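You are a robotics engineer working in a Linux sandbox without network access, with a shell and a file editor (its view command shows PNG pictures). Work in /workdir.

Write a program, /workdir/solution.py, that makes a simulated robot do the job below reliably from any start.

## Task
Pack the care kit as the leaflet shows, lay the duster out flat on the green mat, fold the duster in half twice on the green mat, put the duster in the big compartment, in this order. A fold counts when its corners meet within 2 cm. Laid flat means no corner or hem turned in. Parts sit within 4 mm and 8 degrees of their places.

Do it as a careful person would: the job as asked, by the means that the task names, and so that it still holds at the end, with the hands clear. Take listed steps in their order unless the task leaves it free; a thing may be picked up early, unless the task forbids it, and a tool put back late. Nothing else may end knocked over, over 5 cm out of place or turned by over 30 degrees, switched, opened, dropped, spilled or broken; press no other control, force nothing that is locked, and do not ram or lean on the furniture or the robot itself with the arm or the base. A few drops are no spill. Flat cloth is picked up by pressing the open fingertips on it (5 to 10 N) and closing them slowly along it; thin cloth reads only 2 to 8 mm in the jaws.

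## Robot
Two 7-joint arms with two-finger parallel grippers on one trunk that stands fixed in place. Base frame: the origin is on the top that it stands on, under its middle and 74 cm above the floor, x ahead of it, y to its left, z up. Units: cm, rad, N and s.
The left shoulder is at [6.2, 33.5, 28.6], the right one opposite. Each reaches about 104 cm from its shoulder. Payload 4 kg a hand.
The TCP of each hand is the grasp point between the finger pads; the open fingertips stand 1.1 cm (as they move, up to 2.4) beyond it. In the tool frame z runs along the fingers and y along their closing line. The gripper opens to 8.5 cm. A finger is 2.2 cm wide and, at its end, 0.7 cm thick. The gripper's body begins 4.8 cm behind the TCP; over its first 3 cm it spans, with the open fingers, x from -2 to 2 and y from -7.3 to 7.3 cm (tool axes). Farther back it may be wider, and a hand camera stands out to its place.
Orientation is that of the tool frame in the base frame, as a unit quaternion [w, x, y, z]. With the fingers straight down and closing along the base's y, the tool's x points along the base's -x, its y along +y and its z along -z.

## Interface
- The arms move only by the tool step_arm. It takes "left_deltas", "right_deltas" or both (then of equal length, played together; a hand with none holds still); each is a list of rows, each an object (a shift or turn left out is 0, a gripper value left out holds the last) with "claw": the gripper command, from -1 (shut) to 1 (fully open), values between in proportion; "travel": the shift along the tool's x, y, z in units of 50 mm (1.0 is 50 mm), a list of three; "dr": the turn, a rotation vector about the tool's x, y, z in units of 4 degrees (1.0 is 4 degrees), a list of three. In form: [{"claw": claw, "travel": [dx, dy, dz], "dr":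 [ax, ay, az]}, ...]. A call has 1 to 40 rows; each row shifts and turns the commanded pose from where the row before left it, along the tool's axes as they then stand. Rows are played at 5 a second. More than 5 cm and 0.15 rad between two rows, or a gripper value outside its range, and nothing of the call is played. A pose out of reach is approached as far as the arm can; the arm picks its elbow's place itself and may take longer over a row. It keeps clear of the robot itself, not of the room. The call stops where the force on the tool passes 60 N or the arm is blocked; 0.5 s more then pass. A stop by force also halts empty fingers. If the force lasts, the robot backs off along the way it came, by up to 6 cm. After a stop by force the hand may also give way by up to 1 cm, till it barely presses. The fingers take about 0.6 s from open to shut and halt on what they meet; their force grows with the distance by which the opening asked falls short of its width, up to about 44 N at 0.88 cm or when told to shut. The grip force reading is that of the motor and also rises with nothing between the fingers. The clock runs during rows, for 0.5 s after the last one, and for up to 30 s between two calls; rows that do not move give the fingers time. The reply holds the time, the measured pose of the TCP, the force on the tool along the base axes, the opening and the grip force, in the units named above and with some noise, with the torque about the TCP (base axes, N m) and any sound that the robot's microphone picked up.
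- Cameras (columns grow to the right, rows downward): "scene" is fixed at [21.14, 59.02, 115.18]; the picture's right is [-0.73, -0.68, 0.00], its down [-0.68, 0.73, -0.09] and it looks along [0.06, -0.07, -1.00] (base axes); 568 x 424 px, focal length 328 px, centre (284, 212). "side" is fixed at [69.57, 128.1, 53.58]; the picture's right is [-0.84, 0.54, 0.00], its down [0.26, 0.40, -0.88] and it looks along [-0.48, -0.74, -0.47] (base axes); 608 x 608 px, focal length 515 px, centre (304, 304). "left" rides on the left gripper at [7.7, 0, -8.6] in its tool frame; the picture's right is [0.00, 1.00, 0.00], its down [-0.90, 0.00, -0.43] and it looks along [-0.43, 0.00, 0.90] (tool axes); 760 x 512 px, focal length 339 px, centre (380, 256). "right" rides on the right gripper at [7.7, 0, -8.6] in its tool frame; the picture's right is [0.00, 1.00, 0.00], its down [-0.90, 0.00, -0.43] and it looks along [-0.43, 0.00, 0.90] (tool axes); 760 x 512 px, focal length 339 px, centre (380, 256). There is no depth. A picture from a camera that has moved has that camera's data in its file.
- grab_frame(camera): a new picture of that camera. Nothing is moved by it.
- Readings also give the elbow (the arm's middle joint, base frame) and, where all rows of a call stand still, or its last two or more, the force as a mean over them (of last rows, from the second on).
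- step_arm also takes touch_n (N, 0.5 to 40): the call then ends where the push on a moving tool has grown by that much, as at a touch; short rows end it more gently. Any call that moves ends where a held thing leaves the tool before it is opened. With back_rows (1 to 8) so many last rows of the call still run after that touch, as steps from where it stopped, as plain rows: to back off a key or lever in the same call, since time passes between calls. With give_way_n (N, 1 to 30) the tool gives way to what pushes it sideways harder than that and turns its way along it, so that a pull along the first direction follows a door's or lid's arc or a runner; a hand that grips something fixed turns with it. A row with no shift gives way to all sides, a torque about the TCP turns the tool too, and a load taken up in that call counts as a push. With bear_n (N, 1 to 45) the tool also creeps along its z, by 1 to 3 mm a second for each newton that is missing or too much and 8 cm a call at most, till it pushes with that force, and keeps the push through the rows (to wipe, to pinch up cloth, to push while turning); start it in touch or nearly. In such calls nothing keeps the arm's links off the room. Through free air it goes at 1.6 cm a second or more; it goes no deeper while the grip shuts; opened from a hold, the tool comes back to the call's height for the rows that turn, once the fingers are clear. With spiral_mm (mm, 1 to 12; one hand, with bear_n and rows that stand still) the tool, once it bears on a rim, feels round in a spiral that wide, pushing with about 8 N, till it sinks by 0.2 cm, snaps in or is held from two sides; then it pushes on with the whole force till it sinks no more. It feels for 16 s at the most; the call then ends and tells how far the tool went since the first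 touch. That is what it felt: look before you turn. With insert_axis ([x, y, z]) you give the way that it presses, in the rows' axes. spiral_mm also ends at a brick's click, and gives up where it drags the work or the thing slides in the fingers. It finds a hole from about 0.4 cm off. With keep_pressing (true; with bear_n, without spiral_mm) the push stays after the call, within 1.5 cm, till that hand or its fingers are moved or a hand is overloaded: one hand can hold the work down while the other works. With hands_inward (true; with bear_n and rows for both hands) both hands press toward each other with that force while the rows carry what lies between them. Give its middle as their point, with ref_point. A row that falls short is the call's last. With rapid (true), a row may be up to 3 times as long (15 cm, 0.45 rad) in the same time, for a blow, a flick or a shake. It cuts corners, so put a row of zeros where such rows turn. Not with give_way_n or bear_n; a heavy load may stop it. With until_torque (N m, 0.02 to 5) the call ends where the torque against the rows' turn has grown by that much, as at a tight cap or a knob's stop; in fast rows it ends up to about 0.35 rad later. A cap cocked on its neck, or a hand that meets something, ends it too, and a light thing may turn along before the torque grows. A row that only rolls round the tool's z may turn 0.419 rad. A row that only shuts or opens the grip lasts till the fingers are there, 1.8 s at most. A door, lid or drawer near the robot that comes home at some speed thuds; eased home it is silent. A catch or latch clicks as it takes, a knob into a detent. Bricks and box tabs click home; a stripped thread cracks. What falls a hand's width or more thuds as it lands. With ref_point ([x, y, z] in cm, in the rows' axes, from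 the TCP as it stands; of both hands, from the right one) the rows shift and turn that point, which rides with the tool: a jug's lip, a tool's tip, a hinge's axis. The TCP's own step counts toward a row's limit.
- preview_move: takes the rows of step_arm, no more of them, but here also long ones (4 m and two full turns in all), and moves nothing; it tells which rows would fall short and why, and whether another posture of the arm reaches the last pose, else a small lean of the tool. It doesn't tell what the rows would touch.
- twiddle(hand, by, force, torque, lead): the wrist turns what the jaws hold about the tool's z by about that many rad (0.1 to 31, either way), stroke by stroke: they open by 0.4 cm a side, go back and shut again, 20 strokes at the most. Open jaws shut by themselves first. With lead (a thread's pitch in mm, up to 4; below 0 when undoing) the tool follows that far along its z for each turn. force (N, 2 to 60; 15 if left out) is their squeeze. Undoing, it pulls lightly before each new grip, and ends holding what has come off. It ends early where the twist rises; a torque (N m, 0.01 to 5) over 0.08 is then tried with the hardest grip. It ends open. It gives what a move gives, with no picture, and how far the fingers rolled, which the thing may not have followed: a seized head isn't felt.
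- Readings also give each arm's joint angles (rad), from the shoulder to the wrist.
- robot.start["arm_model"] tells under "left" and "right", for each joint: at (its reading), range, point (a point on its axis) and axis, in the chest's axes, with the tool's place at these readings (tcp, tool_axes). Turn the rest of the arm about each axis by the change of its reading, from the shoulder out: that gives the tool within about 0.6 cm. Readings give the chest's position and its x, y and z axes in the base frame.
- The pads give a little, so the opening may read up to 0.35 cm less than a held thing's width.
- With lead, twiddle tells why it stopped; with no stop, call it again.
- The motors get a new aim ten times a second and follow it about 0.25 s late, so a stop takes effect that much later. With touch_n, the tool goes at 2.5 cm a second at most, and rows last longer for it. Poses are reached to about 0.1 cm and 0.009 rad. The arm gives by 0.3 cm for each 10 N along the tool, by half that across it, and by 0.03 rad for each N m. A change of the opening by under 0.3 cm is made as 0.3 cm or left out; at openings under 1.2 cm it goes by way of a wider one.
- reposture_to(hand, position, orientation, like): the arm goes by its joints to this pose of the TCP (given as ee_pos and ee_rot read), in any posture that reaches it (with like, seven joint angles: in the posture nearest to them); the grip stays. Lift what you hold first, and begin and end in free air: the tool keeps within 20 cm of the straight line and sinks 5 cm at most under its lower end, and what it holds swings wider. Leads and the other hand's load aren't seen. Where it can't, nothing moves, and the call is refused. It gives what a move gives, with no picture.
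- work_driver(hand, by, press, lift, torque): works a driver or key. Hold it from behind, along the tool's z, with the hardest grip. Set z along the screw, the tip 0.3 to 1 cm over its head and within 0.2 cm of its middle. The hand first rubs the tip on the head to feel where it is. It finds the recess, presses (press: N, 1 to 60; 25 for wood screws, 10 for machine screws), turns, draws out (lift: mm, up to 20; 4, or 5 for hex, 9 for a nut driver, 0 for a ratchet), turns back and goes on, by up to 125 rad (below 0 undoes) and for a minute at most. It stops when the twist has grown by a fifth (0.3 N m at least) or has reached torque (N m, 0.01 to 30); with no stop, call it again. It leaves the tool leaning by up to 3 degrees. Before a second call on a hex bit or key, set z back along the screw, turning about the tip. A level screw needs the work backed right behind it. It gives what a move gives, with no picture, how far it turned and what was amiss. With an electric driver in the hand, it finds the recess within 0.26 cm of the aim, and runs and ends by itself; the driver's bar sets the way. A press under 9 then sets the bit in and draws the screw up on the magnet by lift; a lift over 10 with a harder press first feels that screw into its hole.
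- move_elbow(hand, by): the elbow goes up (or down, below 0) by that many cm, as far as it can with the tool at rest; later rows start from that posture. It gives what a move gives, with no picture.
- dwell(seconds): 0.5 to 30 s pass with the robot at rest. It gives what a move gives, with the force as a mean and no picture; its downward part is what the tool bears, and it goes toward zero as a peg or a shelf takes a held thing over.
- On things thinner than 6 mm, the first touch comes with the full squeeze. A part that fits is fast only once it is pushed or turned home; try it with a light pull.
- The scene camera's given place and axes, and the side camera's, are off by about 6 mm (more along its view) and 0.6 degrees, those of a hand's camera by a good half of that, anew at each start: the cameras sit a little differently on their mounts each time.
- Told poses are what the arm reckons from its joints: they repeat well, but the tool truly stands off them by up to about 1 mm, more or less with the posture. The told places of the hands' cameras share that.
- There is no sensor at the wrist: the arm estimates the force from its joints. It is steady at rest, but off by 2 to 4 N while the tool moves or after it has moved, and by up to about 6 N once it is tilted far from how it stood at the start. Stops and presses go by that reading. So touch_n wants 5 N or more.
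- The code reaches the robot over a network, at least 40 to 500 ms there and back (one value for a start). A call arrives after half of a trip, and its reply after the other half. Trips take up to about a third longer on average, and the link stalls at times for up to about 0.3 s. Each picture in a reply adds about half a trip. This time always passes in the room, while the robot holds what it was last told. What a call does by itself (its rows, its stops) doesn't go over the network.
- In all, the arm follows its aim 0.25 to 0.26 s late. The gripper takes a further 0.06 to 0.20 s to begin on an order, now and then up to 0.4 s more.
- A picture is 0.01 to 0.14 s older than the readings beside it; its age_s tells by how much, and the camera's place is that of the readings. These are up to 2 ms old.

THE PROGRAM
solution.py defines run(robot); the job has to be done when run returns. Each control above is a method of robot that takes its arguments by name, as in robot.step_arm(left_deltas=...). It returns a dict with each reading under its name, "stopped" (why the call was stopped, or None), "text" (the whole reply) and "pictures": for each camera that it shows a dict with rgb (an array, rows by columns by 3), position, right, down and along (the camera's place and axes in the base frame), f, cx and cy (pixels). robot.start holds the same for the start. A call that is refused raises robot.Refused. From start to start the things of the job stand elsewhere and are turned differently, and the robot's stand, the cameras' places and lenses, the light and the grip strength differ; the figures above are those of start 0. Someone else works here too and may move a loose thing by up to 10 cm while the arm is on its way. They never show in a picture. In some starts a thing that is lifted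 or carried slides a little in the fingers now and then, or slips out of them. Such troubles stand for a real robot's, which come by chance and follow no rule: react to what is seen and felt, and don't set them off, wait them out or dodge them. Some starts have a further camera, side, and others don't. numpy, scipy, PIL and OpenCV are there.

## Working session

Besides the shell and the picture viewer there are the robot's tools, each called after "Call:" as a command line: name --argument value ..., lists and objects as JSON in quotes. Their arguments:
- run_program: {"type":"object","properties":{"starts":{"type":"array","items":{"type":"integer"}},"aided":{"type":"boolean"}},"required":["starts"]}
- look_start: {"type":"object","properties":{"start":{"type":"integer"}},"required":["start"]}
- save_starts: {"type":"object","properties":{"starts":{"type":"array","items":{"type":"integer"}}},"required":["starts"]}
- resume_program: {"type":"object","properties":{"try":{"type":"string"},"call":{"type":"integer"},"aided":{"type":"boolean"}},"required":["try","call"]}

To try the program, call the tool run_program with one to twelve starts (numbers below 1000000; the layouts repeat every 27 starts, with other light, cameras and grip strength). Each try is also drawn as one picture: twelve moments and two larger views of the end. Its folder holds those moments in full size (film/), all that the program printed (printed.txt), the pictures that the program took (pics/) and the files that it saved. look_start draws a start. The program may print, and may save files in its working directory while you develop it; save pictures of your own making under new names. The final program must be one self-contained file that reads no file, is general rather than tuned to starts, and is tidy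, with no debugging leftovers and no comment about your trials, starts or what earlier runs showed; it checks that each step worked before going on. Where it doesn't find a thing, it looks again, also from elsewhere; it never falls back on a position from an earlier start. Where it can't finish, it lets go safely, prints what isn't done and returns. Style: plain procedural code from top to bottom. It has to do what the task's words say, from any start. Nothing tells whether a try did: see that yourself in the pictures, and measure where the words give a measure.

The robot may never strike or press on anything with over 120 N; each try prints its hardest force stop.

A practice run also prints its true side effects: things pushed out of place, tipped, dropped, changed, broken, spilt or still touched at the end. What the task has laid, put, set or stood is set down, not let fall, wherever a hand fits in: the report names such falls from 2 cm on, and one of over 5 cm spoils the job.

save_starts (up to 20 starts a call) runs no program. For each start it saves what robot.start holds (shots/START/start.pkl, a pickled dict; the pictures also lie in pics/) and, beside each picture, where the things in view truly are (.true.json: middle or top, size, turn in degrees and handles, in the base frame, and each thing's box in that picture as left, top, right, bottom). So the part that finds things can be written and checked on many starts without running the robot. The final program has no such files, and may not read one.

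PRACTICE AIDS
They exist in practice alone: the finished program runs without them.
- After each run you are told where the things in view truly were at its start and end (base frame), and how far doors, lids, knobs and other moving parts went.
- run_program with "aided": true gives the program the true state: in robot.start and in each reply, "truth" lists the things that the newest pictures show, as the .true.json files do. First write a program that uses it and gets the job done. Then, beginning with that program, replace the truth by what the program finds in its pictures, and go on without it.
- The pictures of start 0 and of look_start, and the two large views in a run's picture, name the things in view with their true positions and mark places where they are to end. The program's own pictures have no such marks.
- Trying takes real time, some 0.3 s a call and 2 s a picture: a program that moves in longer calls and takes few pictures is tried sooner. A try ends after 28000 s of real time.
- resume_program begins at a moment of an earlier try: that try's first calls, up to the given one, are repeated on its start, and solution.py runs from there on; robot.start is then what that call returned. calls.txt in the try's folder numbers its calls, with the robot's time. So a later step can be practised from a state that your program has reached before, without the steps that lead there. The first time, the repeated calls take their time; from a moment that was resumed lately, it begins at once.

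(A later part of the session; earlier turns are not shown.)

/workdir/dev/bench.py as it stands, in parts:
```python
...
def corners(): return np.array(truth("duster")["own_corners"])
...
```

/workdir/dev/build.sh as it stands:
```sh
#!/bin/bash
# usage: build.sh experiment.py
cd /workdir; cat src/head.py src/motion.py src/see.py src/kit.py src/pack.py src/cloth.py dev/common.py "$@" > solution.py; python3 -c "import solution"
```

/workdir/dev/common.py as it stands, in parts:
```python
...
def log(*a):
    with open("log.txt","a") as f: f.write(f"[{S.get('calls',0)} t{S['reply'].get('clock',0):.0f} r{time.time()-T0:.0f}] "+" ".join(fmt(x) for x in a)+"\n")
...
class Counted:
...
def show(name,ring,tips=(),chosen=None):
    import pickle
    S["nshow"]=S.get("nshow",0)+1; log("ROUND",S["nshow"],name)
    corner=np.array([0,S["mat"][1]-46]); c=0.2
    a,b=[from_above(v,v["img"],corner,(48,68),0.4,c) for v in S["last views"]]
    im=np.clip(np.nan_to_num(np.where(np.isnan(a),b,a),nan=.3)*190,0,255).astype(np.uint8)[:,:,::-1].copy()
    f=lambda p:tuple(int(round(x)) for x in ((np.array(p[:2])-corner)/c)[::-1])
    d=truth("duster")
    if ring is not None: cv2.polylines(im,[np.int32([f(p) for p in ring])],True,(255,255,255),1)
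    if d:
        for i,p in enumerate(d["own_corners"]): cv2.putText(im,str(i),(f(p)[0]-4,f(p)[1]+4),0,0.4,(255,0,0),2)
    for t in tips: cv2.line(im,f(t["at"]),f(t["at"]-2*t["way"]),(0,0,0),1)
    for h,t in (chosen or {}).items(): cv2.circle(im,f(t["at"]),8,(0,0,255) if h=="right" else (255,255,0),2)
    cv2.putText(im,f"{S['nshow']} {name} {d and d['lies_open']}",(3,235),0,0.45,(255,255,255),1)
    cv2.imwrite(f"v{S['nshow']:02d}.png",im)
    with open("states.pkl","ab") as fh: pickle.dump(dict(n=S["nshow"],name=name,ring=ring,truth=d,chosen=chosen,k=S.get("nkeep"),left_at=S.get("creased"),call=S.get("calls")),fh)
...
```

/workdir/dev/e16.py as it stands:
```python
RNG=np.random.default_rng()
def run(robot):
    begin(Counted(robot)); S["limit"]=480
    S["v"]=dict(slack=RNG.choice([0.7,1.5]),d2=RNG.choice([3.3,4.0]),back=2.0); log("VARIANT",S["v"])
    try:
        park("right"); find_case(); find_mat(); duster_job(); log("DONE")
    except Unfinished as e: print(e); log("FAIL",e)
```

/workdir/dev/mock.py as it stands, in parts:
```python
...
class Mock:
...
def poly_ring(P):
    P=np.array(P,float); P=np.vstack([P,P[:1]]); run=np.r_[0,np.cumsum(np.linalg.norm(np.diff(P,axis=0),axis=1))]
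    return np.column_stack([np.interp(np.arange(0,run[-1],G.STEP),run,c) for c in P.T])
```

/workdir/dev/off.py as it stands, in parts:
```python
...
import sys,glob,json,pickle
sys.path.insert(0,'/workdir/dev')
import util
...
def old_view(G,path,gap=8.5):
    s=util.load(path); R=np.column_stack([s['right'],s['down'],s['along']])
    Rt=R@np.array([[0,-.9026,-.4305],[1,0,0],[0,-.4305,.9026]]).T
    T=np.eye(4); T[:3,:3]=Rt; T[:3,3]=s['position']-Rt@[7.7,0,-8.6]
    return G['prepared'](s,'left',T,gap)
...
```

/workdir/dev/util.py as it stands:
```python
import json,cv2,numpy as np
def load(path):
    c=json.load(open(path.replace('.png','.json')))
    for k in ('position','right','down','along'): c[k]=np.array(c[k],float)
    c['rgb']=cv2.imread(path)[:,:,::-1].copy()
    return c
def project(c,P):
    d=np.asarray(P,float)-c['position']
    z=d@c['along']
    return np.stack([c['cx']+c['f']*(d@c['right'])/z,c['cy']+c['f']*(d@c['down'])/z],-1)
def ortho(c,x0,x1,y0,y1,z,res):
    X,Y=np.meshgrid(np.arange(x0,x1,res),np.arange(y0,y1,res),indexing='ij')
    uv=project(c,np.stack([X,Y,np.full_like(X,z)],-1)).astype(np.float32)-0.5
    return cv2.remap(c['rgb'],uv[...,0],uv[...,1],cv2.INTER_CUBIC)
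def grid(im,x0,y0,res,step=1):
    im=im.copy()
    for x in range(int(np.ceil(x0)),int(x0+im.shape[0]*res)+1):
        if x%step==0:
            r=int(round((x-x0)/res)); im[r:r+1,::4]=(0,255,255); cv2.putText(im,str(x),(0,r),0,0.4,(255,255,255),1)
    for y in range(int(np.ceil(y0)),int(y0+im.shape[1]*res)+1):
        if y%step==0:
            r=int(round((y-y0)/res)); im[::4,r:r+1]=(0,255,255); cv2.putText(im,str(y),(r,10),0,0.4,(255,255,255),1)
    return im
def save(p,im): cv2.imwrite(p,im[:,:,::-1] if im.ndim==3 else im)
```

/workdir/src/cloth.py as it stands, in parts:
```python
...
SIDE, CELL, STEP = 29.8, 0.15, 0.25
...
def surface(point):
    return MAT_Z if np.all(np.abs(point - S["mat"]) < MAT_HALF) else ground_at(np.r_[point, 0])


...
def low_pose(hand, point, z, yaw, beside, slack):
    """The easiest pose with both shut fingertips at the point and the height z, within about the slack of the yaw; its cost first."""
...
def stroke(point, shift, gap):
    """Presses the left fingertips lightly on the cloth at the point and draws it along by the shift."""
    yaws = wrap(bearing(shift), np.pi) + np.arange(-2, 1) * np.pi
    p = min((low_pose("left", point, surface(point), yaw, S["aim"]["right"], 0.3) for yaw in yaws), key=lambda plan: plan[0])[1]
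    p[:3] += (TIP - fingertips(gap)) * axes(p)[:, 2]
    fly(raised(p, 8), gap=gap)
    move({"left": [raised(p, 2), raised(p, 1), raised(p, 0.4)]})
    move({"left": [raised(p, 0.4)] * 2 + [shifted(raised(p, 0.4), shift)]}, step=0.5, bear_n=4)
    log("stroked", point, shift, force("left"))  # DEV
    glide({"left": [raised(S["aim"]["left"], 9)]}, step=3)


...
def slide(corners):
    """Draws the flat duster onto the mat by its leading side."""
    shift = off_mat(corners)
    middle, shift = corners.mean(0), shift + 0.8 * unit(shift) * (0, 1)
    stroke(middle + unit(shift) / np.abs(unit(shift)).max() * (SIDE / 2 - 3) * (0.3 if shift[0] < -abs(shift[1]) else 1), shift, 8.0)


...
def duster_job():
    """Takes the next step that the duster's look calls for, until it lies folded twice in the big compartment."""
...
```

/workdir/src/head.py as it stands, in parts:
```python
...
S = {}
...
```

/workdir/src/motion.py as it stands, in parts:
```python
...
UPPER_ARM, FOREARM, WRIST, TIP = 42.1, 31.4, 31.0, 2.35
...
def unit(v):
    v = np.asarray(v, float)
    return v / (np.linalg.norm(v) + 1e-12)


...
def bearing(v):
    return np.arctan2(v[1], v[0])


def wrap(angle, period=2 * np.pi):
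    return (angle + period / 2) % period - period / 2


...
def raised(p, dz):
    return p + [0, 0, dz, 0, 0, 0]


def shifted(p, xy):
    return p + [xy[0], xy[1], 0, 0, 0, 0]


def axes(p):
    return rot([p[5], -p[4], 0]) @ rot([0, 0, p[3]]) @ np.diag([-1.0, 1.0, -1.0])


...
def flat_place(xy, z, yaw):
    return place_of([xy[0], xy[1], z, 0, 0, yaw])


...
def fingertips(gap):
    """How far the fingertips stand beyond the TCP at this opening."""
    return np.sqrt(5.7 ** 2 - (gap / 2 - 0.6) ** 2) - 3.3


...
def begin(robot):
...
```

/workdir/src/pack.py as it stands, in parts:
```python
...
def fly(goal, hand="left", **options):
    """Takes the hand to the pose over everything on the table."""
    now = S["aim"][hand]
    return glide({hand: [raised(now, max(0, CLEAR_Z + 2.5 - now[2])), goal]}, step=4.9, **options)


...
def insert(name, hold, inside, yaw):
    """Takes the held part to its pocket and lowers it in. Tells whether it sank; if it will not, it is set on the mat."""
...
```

```bash
cd /workdir; cat > dev/t12.py <<'EOF'
import sys; sys.path.insert(0,'/workdir/dev')
from mock import *
import off,glob,time
os.makedirs('/tmp/m',exist_ok=True); os.chdir('/tmp/m'); os.system('rm -f *')
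G.begin(G.Counted(Mock())); S=G.S
pics=sorted(glob.glob('/workdir/runs/009_start[346]/pics/0[0-9][1-9]_left.png'))[:6]
it=iter(np.repeat(pics,2))
def pic(hand='left'):
    S['white']={}; S['last view']=off.old_view(vars(G),str(next(it,pics[0]))); return S['last view']
G.picture=pic
S["v"]=dict(slack=1,d2=3.5,back=2); S["creased"]=[]
real=G.outline_in
for mat in ((22.7,43),(17.7,48),(22.7,38)):
    print("MAT",mat)
    S.update(mat=np.array(mat),edge=mat[0]+22.4,case=G.flat_place(np.add(mat,(1,29.5)),0,0)); mx,my=mat
    def R(x0,x1,y0,y1): return poly_ring([[x0,y0],[x1,y0],[x1,y1],[x0,y1]])
    seq=[None]*(3*(mat==(22.7,43)))+[R(14,43.5,20,49.5),R(11.3,41,my-15,my+14.8),R(mx+1.3,mx+16,my-16,my+13.8),R(mx+1.3,mx+16,my-16,my-1.3),R(mx,mx+15,my+22,my+37)]
    def fake(views,z):
        r=seq.pop(0); return real(views,z) if r is None else r
    G.outline_in=fake; t=time.time(); G.duster_job(); print(time.time()-t, S['reply']['clock'])
os.system("grep -E 'ROUND|stroked|SHORT' log.txt")
EOF
python3 dev/t12.py
```

```text
MAT (22.7, 43)
2.8764679431915283 228.0
MAT (17.7, 48)
1.270470380783081 351.3999999999999
MAT (22.7, 38)
strain left [ 2.367e+01  3.499e+01  2.090e+00 -3.190e+00 -2.200e-01  1.000e-02] 1.6
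strain left [ 2.322e+01  3.502e+01  2.090e+00 -3.190e+00 -2.200e-01  1.000e-02] 2.0
strain left [ 2.277e+01  3.504e+01  2.090e+00 -3.190e+00 -2.200e-01  1.000e-02] 2.5
strain left [ 2.232e+01  3.506e+01  2.090e+00 -3.190e+00 -2.200e-01  1.000e-02] 2.9Traceback (most recent call last):
  File "/workdir/dev/t12.py", line 20, in <module>
    G.outline_in=fake; t=time.time(); G.duster_job(); print(time.time()-t, S['reply']['clock'])
                                      ~~~~~~~~~~~~^^
  File "/workdir/solution.py", line 1340, in duster_job
    ring = look_at_duster(0.4 + 0.4 * folds, taken)
  File "/workdir/solution.py", line 1018, in look_at_duster
    ring = outline_in(views, z)
  File "/workdir/dev/t12.py", line 19, in fake
    r=seq.pop(0); return real(views,z) if r is None else r
IndexError: pop from empty list
```

```bash
cd /workdir; python3 - <<'EOF'
s=open('src/cloth.py').read()
a,b=s.index("    yaws = wrap(bearing(shift), np.pi)"),s.index("    fly(raised(p, 8), gap=gap)")
s=s[:a]+'''    tight = min((point, point + shift), key=lambda spot: np.linalg.norm(spot - S["shoulder"]["left"][:2]))
    plans = [low_pose("left", tight, surface(point), yaw, S["aim"]["right"], 0.3) for yaw in wrap(bearing(shift), np.pi) + np.arange(-2, 1) * np.pi]
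    p = shifted(min(plans, key=lambda plan: plan[0])[1], point - tight)
    p[:3] += (TIP - fingertips(gap)) * axes(p)[:, 2]
'''+s[b:]
s=s.replace('''    middle, shift = corners.mean(0), shift + 0.8 * unit(shift) * (0, 1)
    stroke(middle + unit(shift) / np.abs(unit(shift)).max() * (SIDE / 2 - 3) * (0.3 if shift[0] < -abs(shift[1]) else 1), shift, 8.0)''','''    stroke(corners.mean(0) + shift / np.abs(shift).max() * (SIDE / 2 - 4), shift + (0, 0.8 * unit(shift)[1]), 8.0)''')
open('src/cloth.py','w').write(s)
t=open('dev/t12.py').read().replace("real=G.outline_in","real=G.outline_in; G.case_in=lambda v:True")
open('dev/t12.py','w').write(t)
EOF
dev/build.sh dev/e16.py; python3 dev/t12.py
```

```text
[3 t10 r0] ROUND 1 one
[17 t38 r1] ROUND 2 pair flip
[24 t58 r1] SHORT {left: [[36.50 51.18 36.31 -1.26 -0.17 -0.08] [36.50 42.48 36.31 -1.26 -0.17 -0.08] [0.35 0.34 0.89 1.78 -0.28 1.16 -1.56]], right: [[36.07 9.00 36.35 -2.04 0.01 0.00] [36.07 17.69 36.35 -2.04 0.01 0.00] [0.84 0.43 -0.01 1.40 0.01 1.31 0.06]]} touch 
[30 t74 r1] ROUND 3 pair
[37 t92 r1] SHORT {left: [[36.50 51.09 36.31 -2.40 -0.17 -0.04] [36.50 43.98 36.31 -2.40 -0.17 -0.04] [0.35 0.34 0.89 1.78 -0.28 1.16 -0.42]], right: [[36.10 9.00 36.35 -2.87 0.00 0.00] [36.10 16.11 36.35 -2.87 0.00 0.00] [0.84 0.43 -0.01 1.40 0.01 1.31 -0.75]]} touch 
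[43 t109 r2] ROUND 4 slide
[46 t117 r2] stroked [23.00 45.65] [-2.69 5.81] [0.00 0.00 0.00]
[50 t128 r2] ROUND 5 fold1
[62 t156 r2] ROUND 6 fold2
[73 t182 r2] ROUND 7 put
[85 t210 r3] stroked [27.20 72.50] [0 -2] [0.00 0.00 0.00]
[94 t236 r3] ROUND 8 slide
[97 t246 r3] stroked [25.85 45.65] [-2.69 10.87] [0.00 0.00 0.00]
[101 t254 r3] ROUND 9 fold1
[113 t283 r3] ROUND 10 fold2
[124 t309 r3] ROUND 11 put
[136 t337 r4] stroked [22.20 77.50] [0 -2] [0.00 0.00 0.00]
[145 t359 r4] ROUND 12 slide
[148 t365 r4] stroked [17.85 35.16] [-2.69 0.13] [0.00 0.00 0.00]
[152 t374 r4] ROUND 13 fold1
[164 t402 r4] ROUND 14 fold2
[175 t427 r4] ROUND 15 put
[187 t456 r5] stroked [27.20 67.50] [0 -2] [0.00 0.00 0.00]
MAT (22.7, 43)
2.689425230026245 228.20000000000002
MAT (17.7, 48)
1.0417869091033936 350.99999999999994
MAT (22.7, 38)
1.039717435836792 473.39999999999975
```

Call:
run_program --starts '[28,29,30,31,32,33,34,35,37,38]' --aided true

```text
start 28: the program ran to its end; ended at 493 s after 197 calls; force stops 0; side effects: none; picture: runs/031_start28/film.png
truly, at the start (base frame, cm): string wax stick middle [11.3, 97.1, 3.2], turned -39.0 degrees; cleaner bottle middle [-5.5, 83.9, 4.3], turned -74.0 degrees; lemon oil bottle middle [32.3, 96.5, 3.8], turned -24.0 degrees; pick tin middle [5.5, 87.5, 1.5], turned -25.0 degrees; steel slide middle [12.1, 92.8, 2.8], turned -87.0 degrees; fret eraser middle [20.6, 97.4, 1.4], turned 137.0 degrees; string winder middle [20.3, 88.8, 1.1], turned -173.0 degrees; duster middle [20.9, 14.8, 2.3], its own corners [[12.5, 11.1, 0.6], [16.4, 16.3, 0.1], [24.0, 23.3, 0.1], [21.7, 5.9, 0.1]], 21% lying open; green mat top [17.7, 43.0, 0.2], turned 90.0 degrees; big compartment top [25.2, 72.5, 0.6], turned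 90.0 degrees; folded teal t-shirt middle [20.0, -12.5, 3.1], turned 91.0 degrees; folded teal t-shirt middle [19.7, -12.9, 1.0], turned 89.0 degrees
truly, at the end (base frame, cm): string wax stick middle [11.3, 97.1, 3.2], turned -39.0 degrees; cleaner bottle middle [-5.5, 83.9, 4.3], turned -74.0 degrees; lemon oil bottle middle [32.3, 96.5, 3.8], turned -24.0 degrees; pick tin middle [5.5, 87.5, 1.5], turned -25.0 degrees; steel slide middle [12.1, 92.8, 2.8], turned -87.0 degrees; fret eraser middle [20.6, 97.4, 1.4], turned 137.0 degrees; string winder middle [20.3, 88.8, 1.1], turned -173.0 degrees; duster middle [21.5, 43.4, 0.4], its own corners [[35.9, 56.4, 0.2], [33.4, 29.0, 0.3], [12.9, 29.2, 0.5], [12.1, 58.4, 1.7]], 87% lying open; green mat top [17.7, 43.0, 0.2], turned 90.0 degrees; big compartment top [25.2, 72.5, 0.6], turned 90.0 degrees; folded teal t-shirt middle [20.0, -12.5, 3.1], turned 91.0 degrees; folded teal t-shirt middle [19.7, -12.9, 1.0], turned 89.0 degrees
dev limit

start 29: the program ran to its end; ended at 509 s after 192 calls; force stops 0; side effects: none; picture: runs/031_start29/film.png
truly, at the start (base frame, cm): string wax stick middle [37.8, 91.0, 3.2], turned 4.0 degrees; cleaner bottle middle [-3.2, 95.6, 4.3], turned 31.0 degrees; lemon oil bottle middle [18.8, 93.0, 3.8], turned 83.0 degrees; pick tin middle [12.0, 92.4, 1.5], turned 27.0 degrees; steel slide middle [24.1, 97.7, 2.8], turned -95.0 degrees; fret eraser middle [8.5, 99.2, 1.4], turned -104.0 degrees; string winder middle [32.9, 99.2, 1.1], turned 172.0 degrees; duster middle [26.6, 16.5, 2.2], its own corners [[18.0, 14.0, 0.1], [21.7, 19.1, 0.1], [30.4, 24.4, 1.1], [27.4, 4.6, 0.1]], 20% lying open; green mat top [17.7, 48.0, 0.2],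 turned 90.0 degrees; big compartment top [25.2, 77.5, 0.6], turned 90.0 degrees; folded teal t-shirt middle [20.0, -7.5, 3.1], turned 91.0 degrees; folded teal t-shirt middle [19.7, -7.9, 1.0], turned 89.0 degrees
truly, at the end (base frame, cm): string wax stick middle [37.8, 91.0, 3.2], turned 4.0 degrees; cleaner bottle middle [-3.2, 95.6, 4.3], turned 31.0 degrees; lemon oil bottle middle [18.8, 93.0, 3.8], turned 83.0 degrees; pick tin middle [12.0, 92.4, 1.5], turned 27.0 degrees; steel slide middle [24.1, 97.7, 2.8], turned -95.0 degrees; fret eraser middle [8.5, 99.2, 1.4], turned -104.0 degrees; string winder middle [32.9, 99.2, 1.1], turned 172.0 degrees; duster middle [25.4, 40.7, 0.3], its own corners [[10.5, 27.4, 1.0], [37.8, 26.9, 2.1], [40.8, 54.8, -0.3], [12.1, 54.9, 2.2]], 98% lying open; green mat top [17.7, 48.0, 0.2], turned 90.0 degrees; big compartment top [25.2, 77.5, 0.6], turned 90.0 degrees; folded teal t-shirt middle [20.0, -7.5, 3.1], turned 91.0 degrees; folded teal t-shirt middle [19.7, -7.9, 1.0], turned 89.0 degrees
dev limit

start 30: the program ran to its end; ended at 490 s after 182 calls; force stops 0; side effects: none; picture: runs/031_start30/film.png
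truly, at the start (base frame, cm): string wax stick middle [16.0, 87.8, 3.2], turned 7.0 degrees; cleaner bottle middle [2.7, 84.4, 4.3], turned -70.0 degrees; lemon oil bottle middle [10.5, 96.0, 3.8], turned 105.0 degrees; pick tin middle [21.5, 87.2, 1.5], turned 87.0 degrees; steel slide middle [15.1, 92.9, 2.8], turned 88.0 degrees; fret eraser middle [28.2, 90.1, 1.4], turned -70.0 degrees; string winder middle [39.1, 91.7, 1.1], turned 58.0 degrees; duster middle [29.1, 12.0, 2.3], its own corners [[21.3, 8.4, 0.1], [23.7, 17.4, 0.1], [30.7, 21.2, 0.1], [30.7, 1.8, 0.1]], 20% lying open; green mat top [22.7, 43.0, 0.2], turned 90.0 degrees; big compartment top [30.2, 72.5, 0.6], turned 90.0 degrees; folded teal t-shirt middle [25.0, -12.5, 3.1], turned 91.0 degrees; folded teal t-shirt middle [24.7, -12.9, 1.0], turned 89.0 degrees; care case middle [23.7, 72.5, 1.3], turned 90.0 degrees
truly, at the end (base frame, cm): string wax stick middle [16.0, 87.8, 3.2], turned 7.0 degrees; cleaner bottle middle [2.7, 84.4, 4.3], turned -70.0 degrees; lemon oil bottle middle [10.5, 96.0, 3.8], turned 105.0 degrees; pick tin middle [21.5, 87.2, 1.5], turned 87.0 degrees; steel slide middle [15.1, 92.9, 2.8], turned 88.0 degrees; fret eraser middle [28.2, 90.1, 1.4], turned -70.0 degrees; string winder middle [39.1, 91.7, 1.1], turned 58.0 degrees; duster middle [27.1, 31.7, 0.4], its own corners [[15.3, 46.8, 2.8], [17.9, 19.9, 0.3], [39.7, 15.9, 0.1], [41.4, 43.6, 0.1]], 88% lying open; green mat top [22.7, 43.0, 0.2], turned 90.0 degrees; big compartment top [30.2, 72.5, 0.6], turned 90.0 degrees; folded teal t-shirt middle [25.0, -12.5, 3.1], turned 91.0 degrees; folded teal t-shirt middle [24.7, -12.9, 1.0], turned 89.0 degrees
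dev limit

start 31: the program ran to its end; ended at 481 s after 190 calls; force stops 0; side effects: none; picture: runs/031_start31/film.png
truly, at the start (base frame, cm): string wax stick middle [26.2, 94.6, 3.2], turned -139.0 degrees; cleaner bottle middle [12.6, 87.4, 4.3], turned -90.0 degrees; lemon oil bottle middle [35.0, 97.3, 3.8], turned 161.0 degrees; pick tin middle [20.3, 89.6, 1.5], turned 109.0 degrees; steel slide middle [8.6, 95.1, 2.8], turned -39.0 degrees; fret eraser middle [27.1, 85.8, 1.4], turned 90.0 degrees; string winder middle [38.0, 88.4, 1.1], turned -98.0 degrees; duster middle [33.4, 13.4, 2.0], its own corners [[25.3, 7.7, 1.4], [28.7, 14.6, 0.1], [32.6, 21.8, 0.1], [38.0, 4.3, 0.6]], 22% lying open; green mat top [22.7, 43.0, 0.2], turned 90.0 degrees; big compartment top [30.2, 72.5, 0.6], turned 90.0 degrees; leaflet middle [-10.3, 69.3, 13.3], turned 89.0 degrees; care case middle [23.7, 72.5, 1.3], turned 90.0 degrees; folded teal t-shirt middle [25.0, -12.5, 3.1], turned 91.0 degrees; folded teal t-shirt middle [24.7, -12.9, 1.0], turned 89.0 degrees
truly, at the end (base frame, cm): string wax stick middle [26.2, 94.6, 3.2], turned -139.0 degrees; cleaner bottle middle [12.6, 87.4, 4.3], turned -90.0 degrees; lemon oil bottle middle [35.0, 97.3, 3.8], turned 161.0 degrees; pick tin middle [20.3, 89.6, 1.5], turned 109.0 degrees; steel slide middle [8.6, 95.1, 2.8], turned -39.0 degrees; fret eraser middle [27.1, 85.8, 1.4], turned 90.0 degrees; string winder middle [38.0, 88.4, 1.1], turned -98.0 degrees; duster middle [16.9, 27.3, 0.9], its own corners [[18.0, 8.1, 0.1], [24.6, 26.6, 0.3], [12.9, 45.8, 2.2], [27.8, 27.0, 1.3]], 39% lying open; green mat top [22.7, 43.0, 0.2], turned 90.0 degrees; big compartment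 top [30.2, 72.5, 0.6], turned 90.0 degrees; folded teal t-shirt middle [25.0, -12.5, 3.1], turned 91.0 degrees; folded teal t-shirt middle [24.7, -12.9, 1.0], turned 89.0 degrees
dev limit

start 32: the program ran to its end; ended at 493 s after 193 calls; force stops 0; side effects: none; picture: runs/031_start32/film.png
truly, at the start (base frame, cm): string wax stick middle [41.3, 96.2, 3.2], turned -179.0 degrees; cleaner bottle middle [5.5, 88.9, 4.3], turned -45.0 degrees; lemon oil bottle middle [8.4, 94.9, 3.8], turned -82.0 degrees; pick tin middle [22.9, 88.5, 1.5], turned -11.0 degrees; steel slide middle [17.0, 93.7, 2.8], turned -153.0 degrees; fret eraser middle [-4.8, 88.5, 1.4], turned 64.0 degrees; string winder middle [38.9, 88.1, 1.1], turned -20.0 degrees; duster middle [22.7, 15.2, 2.2], its own corners [[13.7, 12.6, 0.1], [18.6, 17.8, 0.1], [25.0, 24.4, 0.1], [23.3, 5.7, 0.6]], 23% lying open; green mat top [22.7, 43.0, 0.2], turned 90.0 degrees; big compartment top [30.2, 72.5, 0.6], turned 90.0 degrees; care case middle [23.7, 72.5, 1.3], turned 90.0 degrees; folded teal t-shirt middle [25.0, -12.5, 3.1], turned 91.0 degrees; folded teal t-shirt middle [24.7, -12.9, 1.0], turned 89.0 degrees; leaflet middle [-9.5, 60.1, 13.3], turned 85.0 degrees
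truly, at the end (base frame, cm): string wax stick middle [41.3, 96.2, 3.2], turned -179.0 degrees; cleaner bottle middle [5.5, 88.9, 4.3], turned -45.0 degrees; lemon oil bottle middle [8.4, 94.9, 3.8], turned -82.0 degrees; pick tin middle [22.9, 88.5, 1.5], turned -11.0 degrees; steel slide middle [17.0, 93.7, 2.8], turned -153.0 degrees; fret eraser middle [-4.8, 88.5, 1.4], turned 64.0 degrees; string winder middle [38.9, 88.1, 1.1], turned -20.0 degrees; duster middle [15.6, 38.5, 1.2], its own corners [[14.9, 55.6, 0.5], [27.5, 39.9, 1.5], [20.3, 33.7, 0.5], [19.9, 30.2, 0.3]], 32% lying open; green mat top [22.7, 43.0, 0.2], turned 90.0 degrees; big compartment top [30.2, 72.5, 0.6], turned 90.0 degrees; folded teal t-shirt middle [25.0, -12.5, 3.1], turned 91.0 degrees; folded teal t-shirt middle [24.7, -12.9, 1.0], turned 89.0 degrees
dev limit

start 33: the program ran to its end; ended at 505 s after 179 calls; force stops 0; side effects: none; picture: runs/031_start33/film.png
truly, at the start (base frame, cm): string wax stick middle [39.5, 85.6, 3.2], turned -10.0 degrees; cleaner bottle middle [30.4, 88.5, 4.3], turned 44.0 degrees; lemon oil bottle middle [5.2, 88.8, 3.8], turned -57.0 degrees; pick tin middle [22.1, 88.5, 1.5], turned 106.0 degrees; steel slide middle [12.6, 93.7, 2.8], turned -65.0 degrees; fret eraser middle [7.9, 96.3, 1.4], turned -170.0 degrees; string winder middle [38.5, 92.6, 1.1], turned -22.0 degrees; duster middle [24.7, 13.7, 2.3], its own corners [[16.1, 11.6, 0.1], [20.7, 16.2, 0.1], [29.2, 21.1, 0.1], [23.6, 4.2, 0.1]], 20% lying open; green mat top [22.7, 43.0, 0.2], turned 90.0 degrees; big compartment top [30.2, 72.5, 0.6], turned 90.0 degrees; folded teal t-shirt middle [25.0, -12.5, 3.1], turned 91.0 degrees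; leaflet middle [-12.8, 64.3, 13.3], turned 89.0 degrees; folded teal t-shirt middle [24.7, -12.9, 1.0], turned 89.0 degrees; care case middle [23.7, 72.5, 1.3], turned 90.0 degrees
truly, at the end (base frame, cm): string wax stick middle [39.5, 85.6, 3.2], turned -10.0 degrees; cleaner bottle middle [30.4, 88.5, 4.3], turned 44.0 degrees; lemon oil bottle middle [5.2, 88.8, 3.8], turned -57.0 degrees; pick tin middle [22.1, 88.5, 1.5], turned 106.0 degrees; steel slide middle [12.6, 93.7, 2.8], turned -65.0 degrees; fret eraser middle [7.9, 96.3, 1.4], turned -170.0 degrees; string winder middle [38.5, 92.6, 1.1], turned -22.0 degrees; duster middle [25.7, 40.9, 0.3], its own corners [[40.0, 26.4, 1.5], [40.2, 55.3, 0.8], [11.1, 55.0, 1.0], [12.6, 27.7, 1.8]], 99% lying open; green mat top [22.7, 43.0, 0.2], turned 90.0 degrees; big compartment top [30.2, 72.5, 0.6], turned 90.0 degrees; folded teal t-shirt middle [25.0, -12.5, 3.1], turned 91.0 degrees; folded teal t-shirt middle [24.7, -12.9, 1.0], turned 89.0 degrees
dev limit

start 34: the program ran to its end; ended at 524 s after 199 calls; force stops 0; side effects: none; picture: runs/031_start34/film.png
truly, at the start (base frame, cm): string wax stick middle [19.3, 90.3, 3.2], turned -130.0 degrees; cleaner bottle middle [3.8, 83.5, 4.3], turned 11.0 degrees; lemon oil bottle middle [13.9, 89.2, 3.8], turned 61.0 degrees; pick tin middle [18.0, 82.9, 1.5], turned -179.0 degrees; steel slide middle [43.8, 76.6, 2.8], turned -18.0 degrees; fret eraser middle [24.4, 81.5, 1.4], turned 139.0 degrees; string winder middle [38.0, 88.0, 1.1], turned 66.0 degrees; duster middle [26.1, 9.9, 2.3], its own corners [[17.6, 5.2, 0.8], [20.7, 10.3, 0.1], [28.3, 19.4, 0.1], [27.3, 2.5, 0.1]], 20% lying open; green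 mat top [22.7, 38.0, 0.2], turned 90.0 degrees; big compartment top [30.2, 67.5, 0.6], turned 90.0 degrees; leaflet middle [-10.9, 62.1, 13.3], turned 88.0 degrees; care case middle [23.7, 67.5, 1.3], turned 90.0 degrees; folded teal t-shirt middle [25.0, -17.5, 3.1], turned 91.0 degrees; folded teal t-shirt middle [24.7, -17.9, 1.0], turned 89.0 degrees
truly, at the end (base frame, cm): string wax stick middle [19.3, 90.3, 3.2], turned -130.0 degrees; cleaner bottle middle [3.8, 83.5, 4.3], turned 11.0 degrees; lemon oil bottle middle [13.9, 89.2, 3.8], turned 61.0 degrees; pick tin middle [18.0, 82.9, 1.5], turned -179.0 degrees; steel slide middle [43.8, 76.6, 2.8], turned -18.0 degrees; fret eraser middle [24.4, 81.5, 1.4], turned 139.0 degrees; string winder middle [38.0, 88.0, 1.1], turned 66.0 degrees; duster middle [25.2, 27.0, 0.4], its own corners [[17.7, 43.3, 2.9], [41.1, 37.1, 0.1], [34.2, 10.1, 0.1], [15.3, 16.5, 0.6]], 84% lying open; green mat top [22.7, 38.0, 0.2], turned 90.0 degrees; big compartment top [30.2, 67.5, 0.6], turned 90.0 degrees; folded teal t-shirt middle [25.0, -17.5, 3.1], turned 91.0 degrees; folded teal t-shirt middle [24.7, -17.9, 1.0], turned 89.0 degrees
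dev limit

start 35: the program ran to its end; ended at 483 s after 172 calls; force stops 0; side effects: none; picture: runs/031_start35/film.png
truly, at the start (base frame, cm): string wax stick middle [33.6, 86.8, 3.2], turned 63.0 degrees; cleaner bottle middle [13.5, 88.6, 4.3], turned -116.0 degrees; lemon oil bottle middle [17.9, 94.6, 3.8], turned 54.0 degrees; pick tin middle [0.4, 86.2, 1.5], turned -55.0 degrees; steel slide middle [25.0, 93.0, 2.8], turned -115.0 degrees; fret eraser middle [24.7, 86.3, 1.4], turned 92.0 degrees; string winder middle [37.9, 93.8, 1.1], turned -173.0 degrees; duster middle [27.8, 12.0, 2.7], its own corners [[23.2, 5.8, 0.4], [25.0, 12.7, 0.1], [28.4, 20.7, 0.1], [28.4, 4.9, 0.1]], 18% lying open; green mat top [22.7, 43.0, 0.2], turned 90.0 degrees; big compartment top [30.2, 72.5, 0.6], turned 90.0 degrees; folded teal t-shirt middle [25.0, -12.5, 3.1], turned 91.0 degrees; folded teal t-shirt middle [24.7, -12.9, 1.0], turned 89.0 degrees; care case middle [23.7, 72.5, 1.3], turned 90.0 degrees
truly, at the end (base frame, cm): string wax stick middle [33.6, 86.8, 3.2], turned 63.0 degrees; cleaner bottle middle [13.5, 88.6, 4.3], turned -116.0 degrees; lemon oil bottle middle [17.9, 94.6, 3.8], turned 54.0 degrees; pick tin middle [0.4, 86.2, 1.5], turned -55.0 degrees; steel slide middle [25.0, 93.0, 2.8], turned -115.0 degrees; fret eraser middle [24.7, 86.3, 1.4], turned 92.0 degrees; string winder middle [37.9, 93.8, 1.1], turned -173.0 degrees; duster middle [24.9, 39.2, 0.4], its own corners [[11.1, 54.7, 0.5], [38.9, 52.0, 1.0], [38.3, 24.5, 0.8], [10.1, 26.6, 0.4]], 98% lying open; green mat top [22.7, 43.0, 0.2], turned 90.0 degrees; big compartment top [30.2, 72.5, 0.6], turned 90.0 degrees; folded teal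 t-shirt middle [25.0, -12.5, 3.1], turned 91.0 degrees; folded teal t-shirt middle [24.7, -12.9, 1.0], turned 89.0 degrees
dev limit

start 37: the program ran to its end; ended at 494 s after 197 calls; force stops 0; side effects: none; picture: runs/031_start37/film.png
truly, at the start (base frame, cm): string wax stick middle [12.9, 86.5, 3.2], turned -92.0 degrees; cleaner bottle middle [39.5, 96.8, 4.3], turned 110.0 degrees; lemon oil bottle middle [19.2, 94.9, 3.8], turned -176.0 degrees; pick tin middle [13.5, 93.7, 1.5], turned 80.0 degrees; steel slide middle [25.5, 90.2, 2.8], turned -110.0 degrees; fret eraser middle [19.2, 86.5, 1.4], turned -8.0 degrees; string winder middle [34.9, 88.8, 1.1], turned -12.0 degrees; duster middle [31.1, 11.2, 2.1], its own corners [[24.4, 4.8, 0.9], [27.1, 12.9, 0.1], [30.2, 21.0, 0.1], [34.7, 2.0, 0.1]], 20% lying open; green mat top [22.7, 43.0, 0.2], turned 90.0 degrees; big compartment top [30.2, 72.5, 0.6], turned 90.0 degrees; leaflet middle [-9.9, 74.4, 13.3], turned 96.0 degrees; folded teal t-shirt middle [25.0, -12.5, 3.1], turned 91.0 degrees; folded teal t-shirt middle [24.7, -12.9, 1.0], turned 89.0 degrees; care case middle [23.7, 72.5, 1.3], turned 90.0 degrees
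truly, at the end (base frame, cm): string wax stick middle [12.9, 86.5, 3.2], turned -92.0 degrees; cleaner bottle middle [39.5, 96.8, 4.3], turned 110.0 degrees; lemon oil bottle middle [19.2, 94.9, 3.8], turned -176.0 degrees; pick tin middle [13.5, 93.7, 1.5], turned 80.0 degrees; steel slide middle [25.5, 90.2, 2.8], turned -110.0 degrees; fret eraser middle [19.2, 86.5, 1.4], turned -8.0 degrees; string winder middle [34.9, 88.8, 1.1], turned -12.0 degrees; duster middle [20.6, 34.8, 0.8], its own corners [[22.1, 24.4, 0.1], [27.0, 20.8, 0.1], [33.5, 46.4, 1.1], [17.2, 47.4, 2.4]], 59% lying open; green mat top [22.7, 43.0, 0.2], turned 90.0 degrees; big compartment top [30.2, 72.5, 0.6], turned 90.0 degrees; folded teal t-shirt middle [25.0, -12.5, 3.1], turned 91.0 degrees; folded teal t-shirt middle [24.7, -12.9, 1.0], turned 89.0 degrees
dev limit

start 38: the program ran to its end; ended at 494 s after 208 calls; force stops 0; side effects: none; picture: runs/031_start38/film.png
truly, at the start (base frame, cm): string wax stick middle [38.0, 96.3, 3.2], turned 149.0 degrees; cleaner bottle middle [9.3, 88.3, 4.3], turned 33.0 degrees; lemon oil bottle middle [-2.1, 94.1, 3.8], turned 171.0 degrees; pick tin middle [20.3, 94.6, 1.5], turned 175.0 degrees; steel slide middle [23.3, 87.9, 2.8], turned 96.0 degrees; fret eraser middle [31.2, 89.2, 1.4], turned 142.0 degrees; string winder middle [40.0, 90.5, 1.1], turned 9.0 degrees; duster middle [28.5, 12.7, 2.2], its own corners [[20.2, 13.6, 0.9], [24.8, 14.5, 0.1], [32.2, 20.8, 0.1], [26.7, 3.7, 0.1]], 19% lying open; green mat top [22.7, 43.0, 0.2], turned 90.0 degrees; big compartment top [30.2, 72.5, 0.6], turned 90.0 degrees; leaflet middle [-10.0, 65.5, 13.3], turned 96.0 degrees; folded teal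 t-shirt middle [25.0, -12.5, 3.1], turned 91.0 degrees; folded teal t-shirt middle [24.7, -12.9, 1.0], turned 89.0 degrees; care case middle [23.7, 72.5, 1.3], turned 90.0 degrees
truly, at the end (base frame, cm): string wax stick middle [38.0, 96.3, 3.2], turned 149.0 degrees; cleaner bottle middle [9.3, 88.3, 4.3], turned 33.0 degrees; lemon oil bottle middle [-2.1, 94.1, 3.8], turned 171.0 degrees; pick tin middle [20.3, 94.6, 1.5], turned 175.0 degrees; steel slide middle [23.3, 87.9, 2.8], turned 96.0 degrees; fret eraser middle [31.2, 89.2, 1.4], turned 142.0 degrees; string winder middle [40.0, 90.5, 1.1], turned 9.0 degrees; duster middle [21.2, 36.5, 1.0], its own corners [[14.6, 21.1, 0.1], [15.2, 42.9, 2.3], [14.5, 44.2, 2.8], [36.6, 33.8, 1.2]], 55% lying open; green mat top [22.7, 43.0, 0.2], turned 90.0 degrees; big compartment top [30.2, 72.5, 0.6], turned 90.0 degrees; folded teal t-shirt middle [25.0, -12.5, 3.1], turned 91.0 degrees; folded teal t-shirt middle [24.7, -12.9, 1.0], turned 89.0 degrees
dev limit
```

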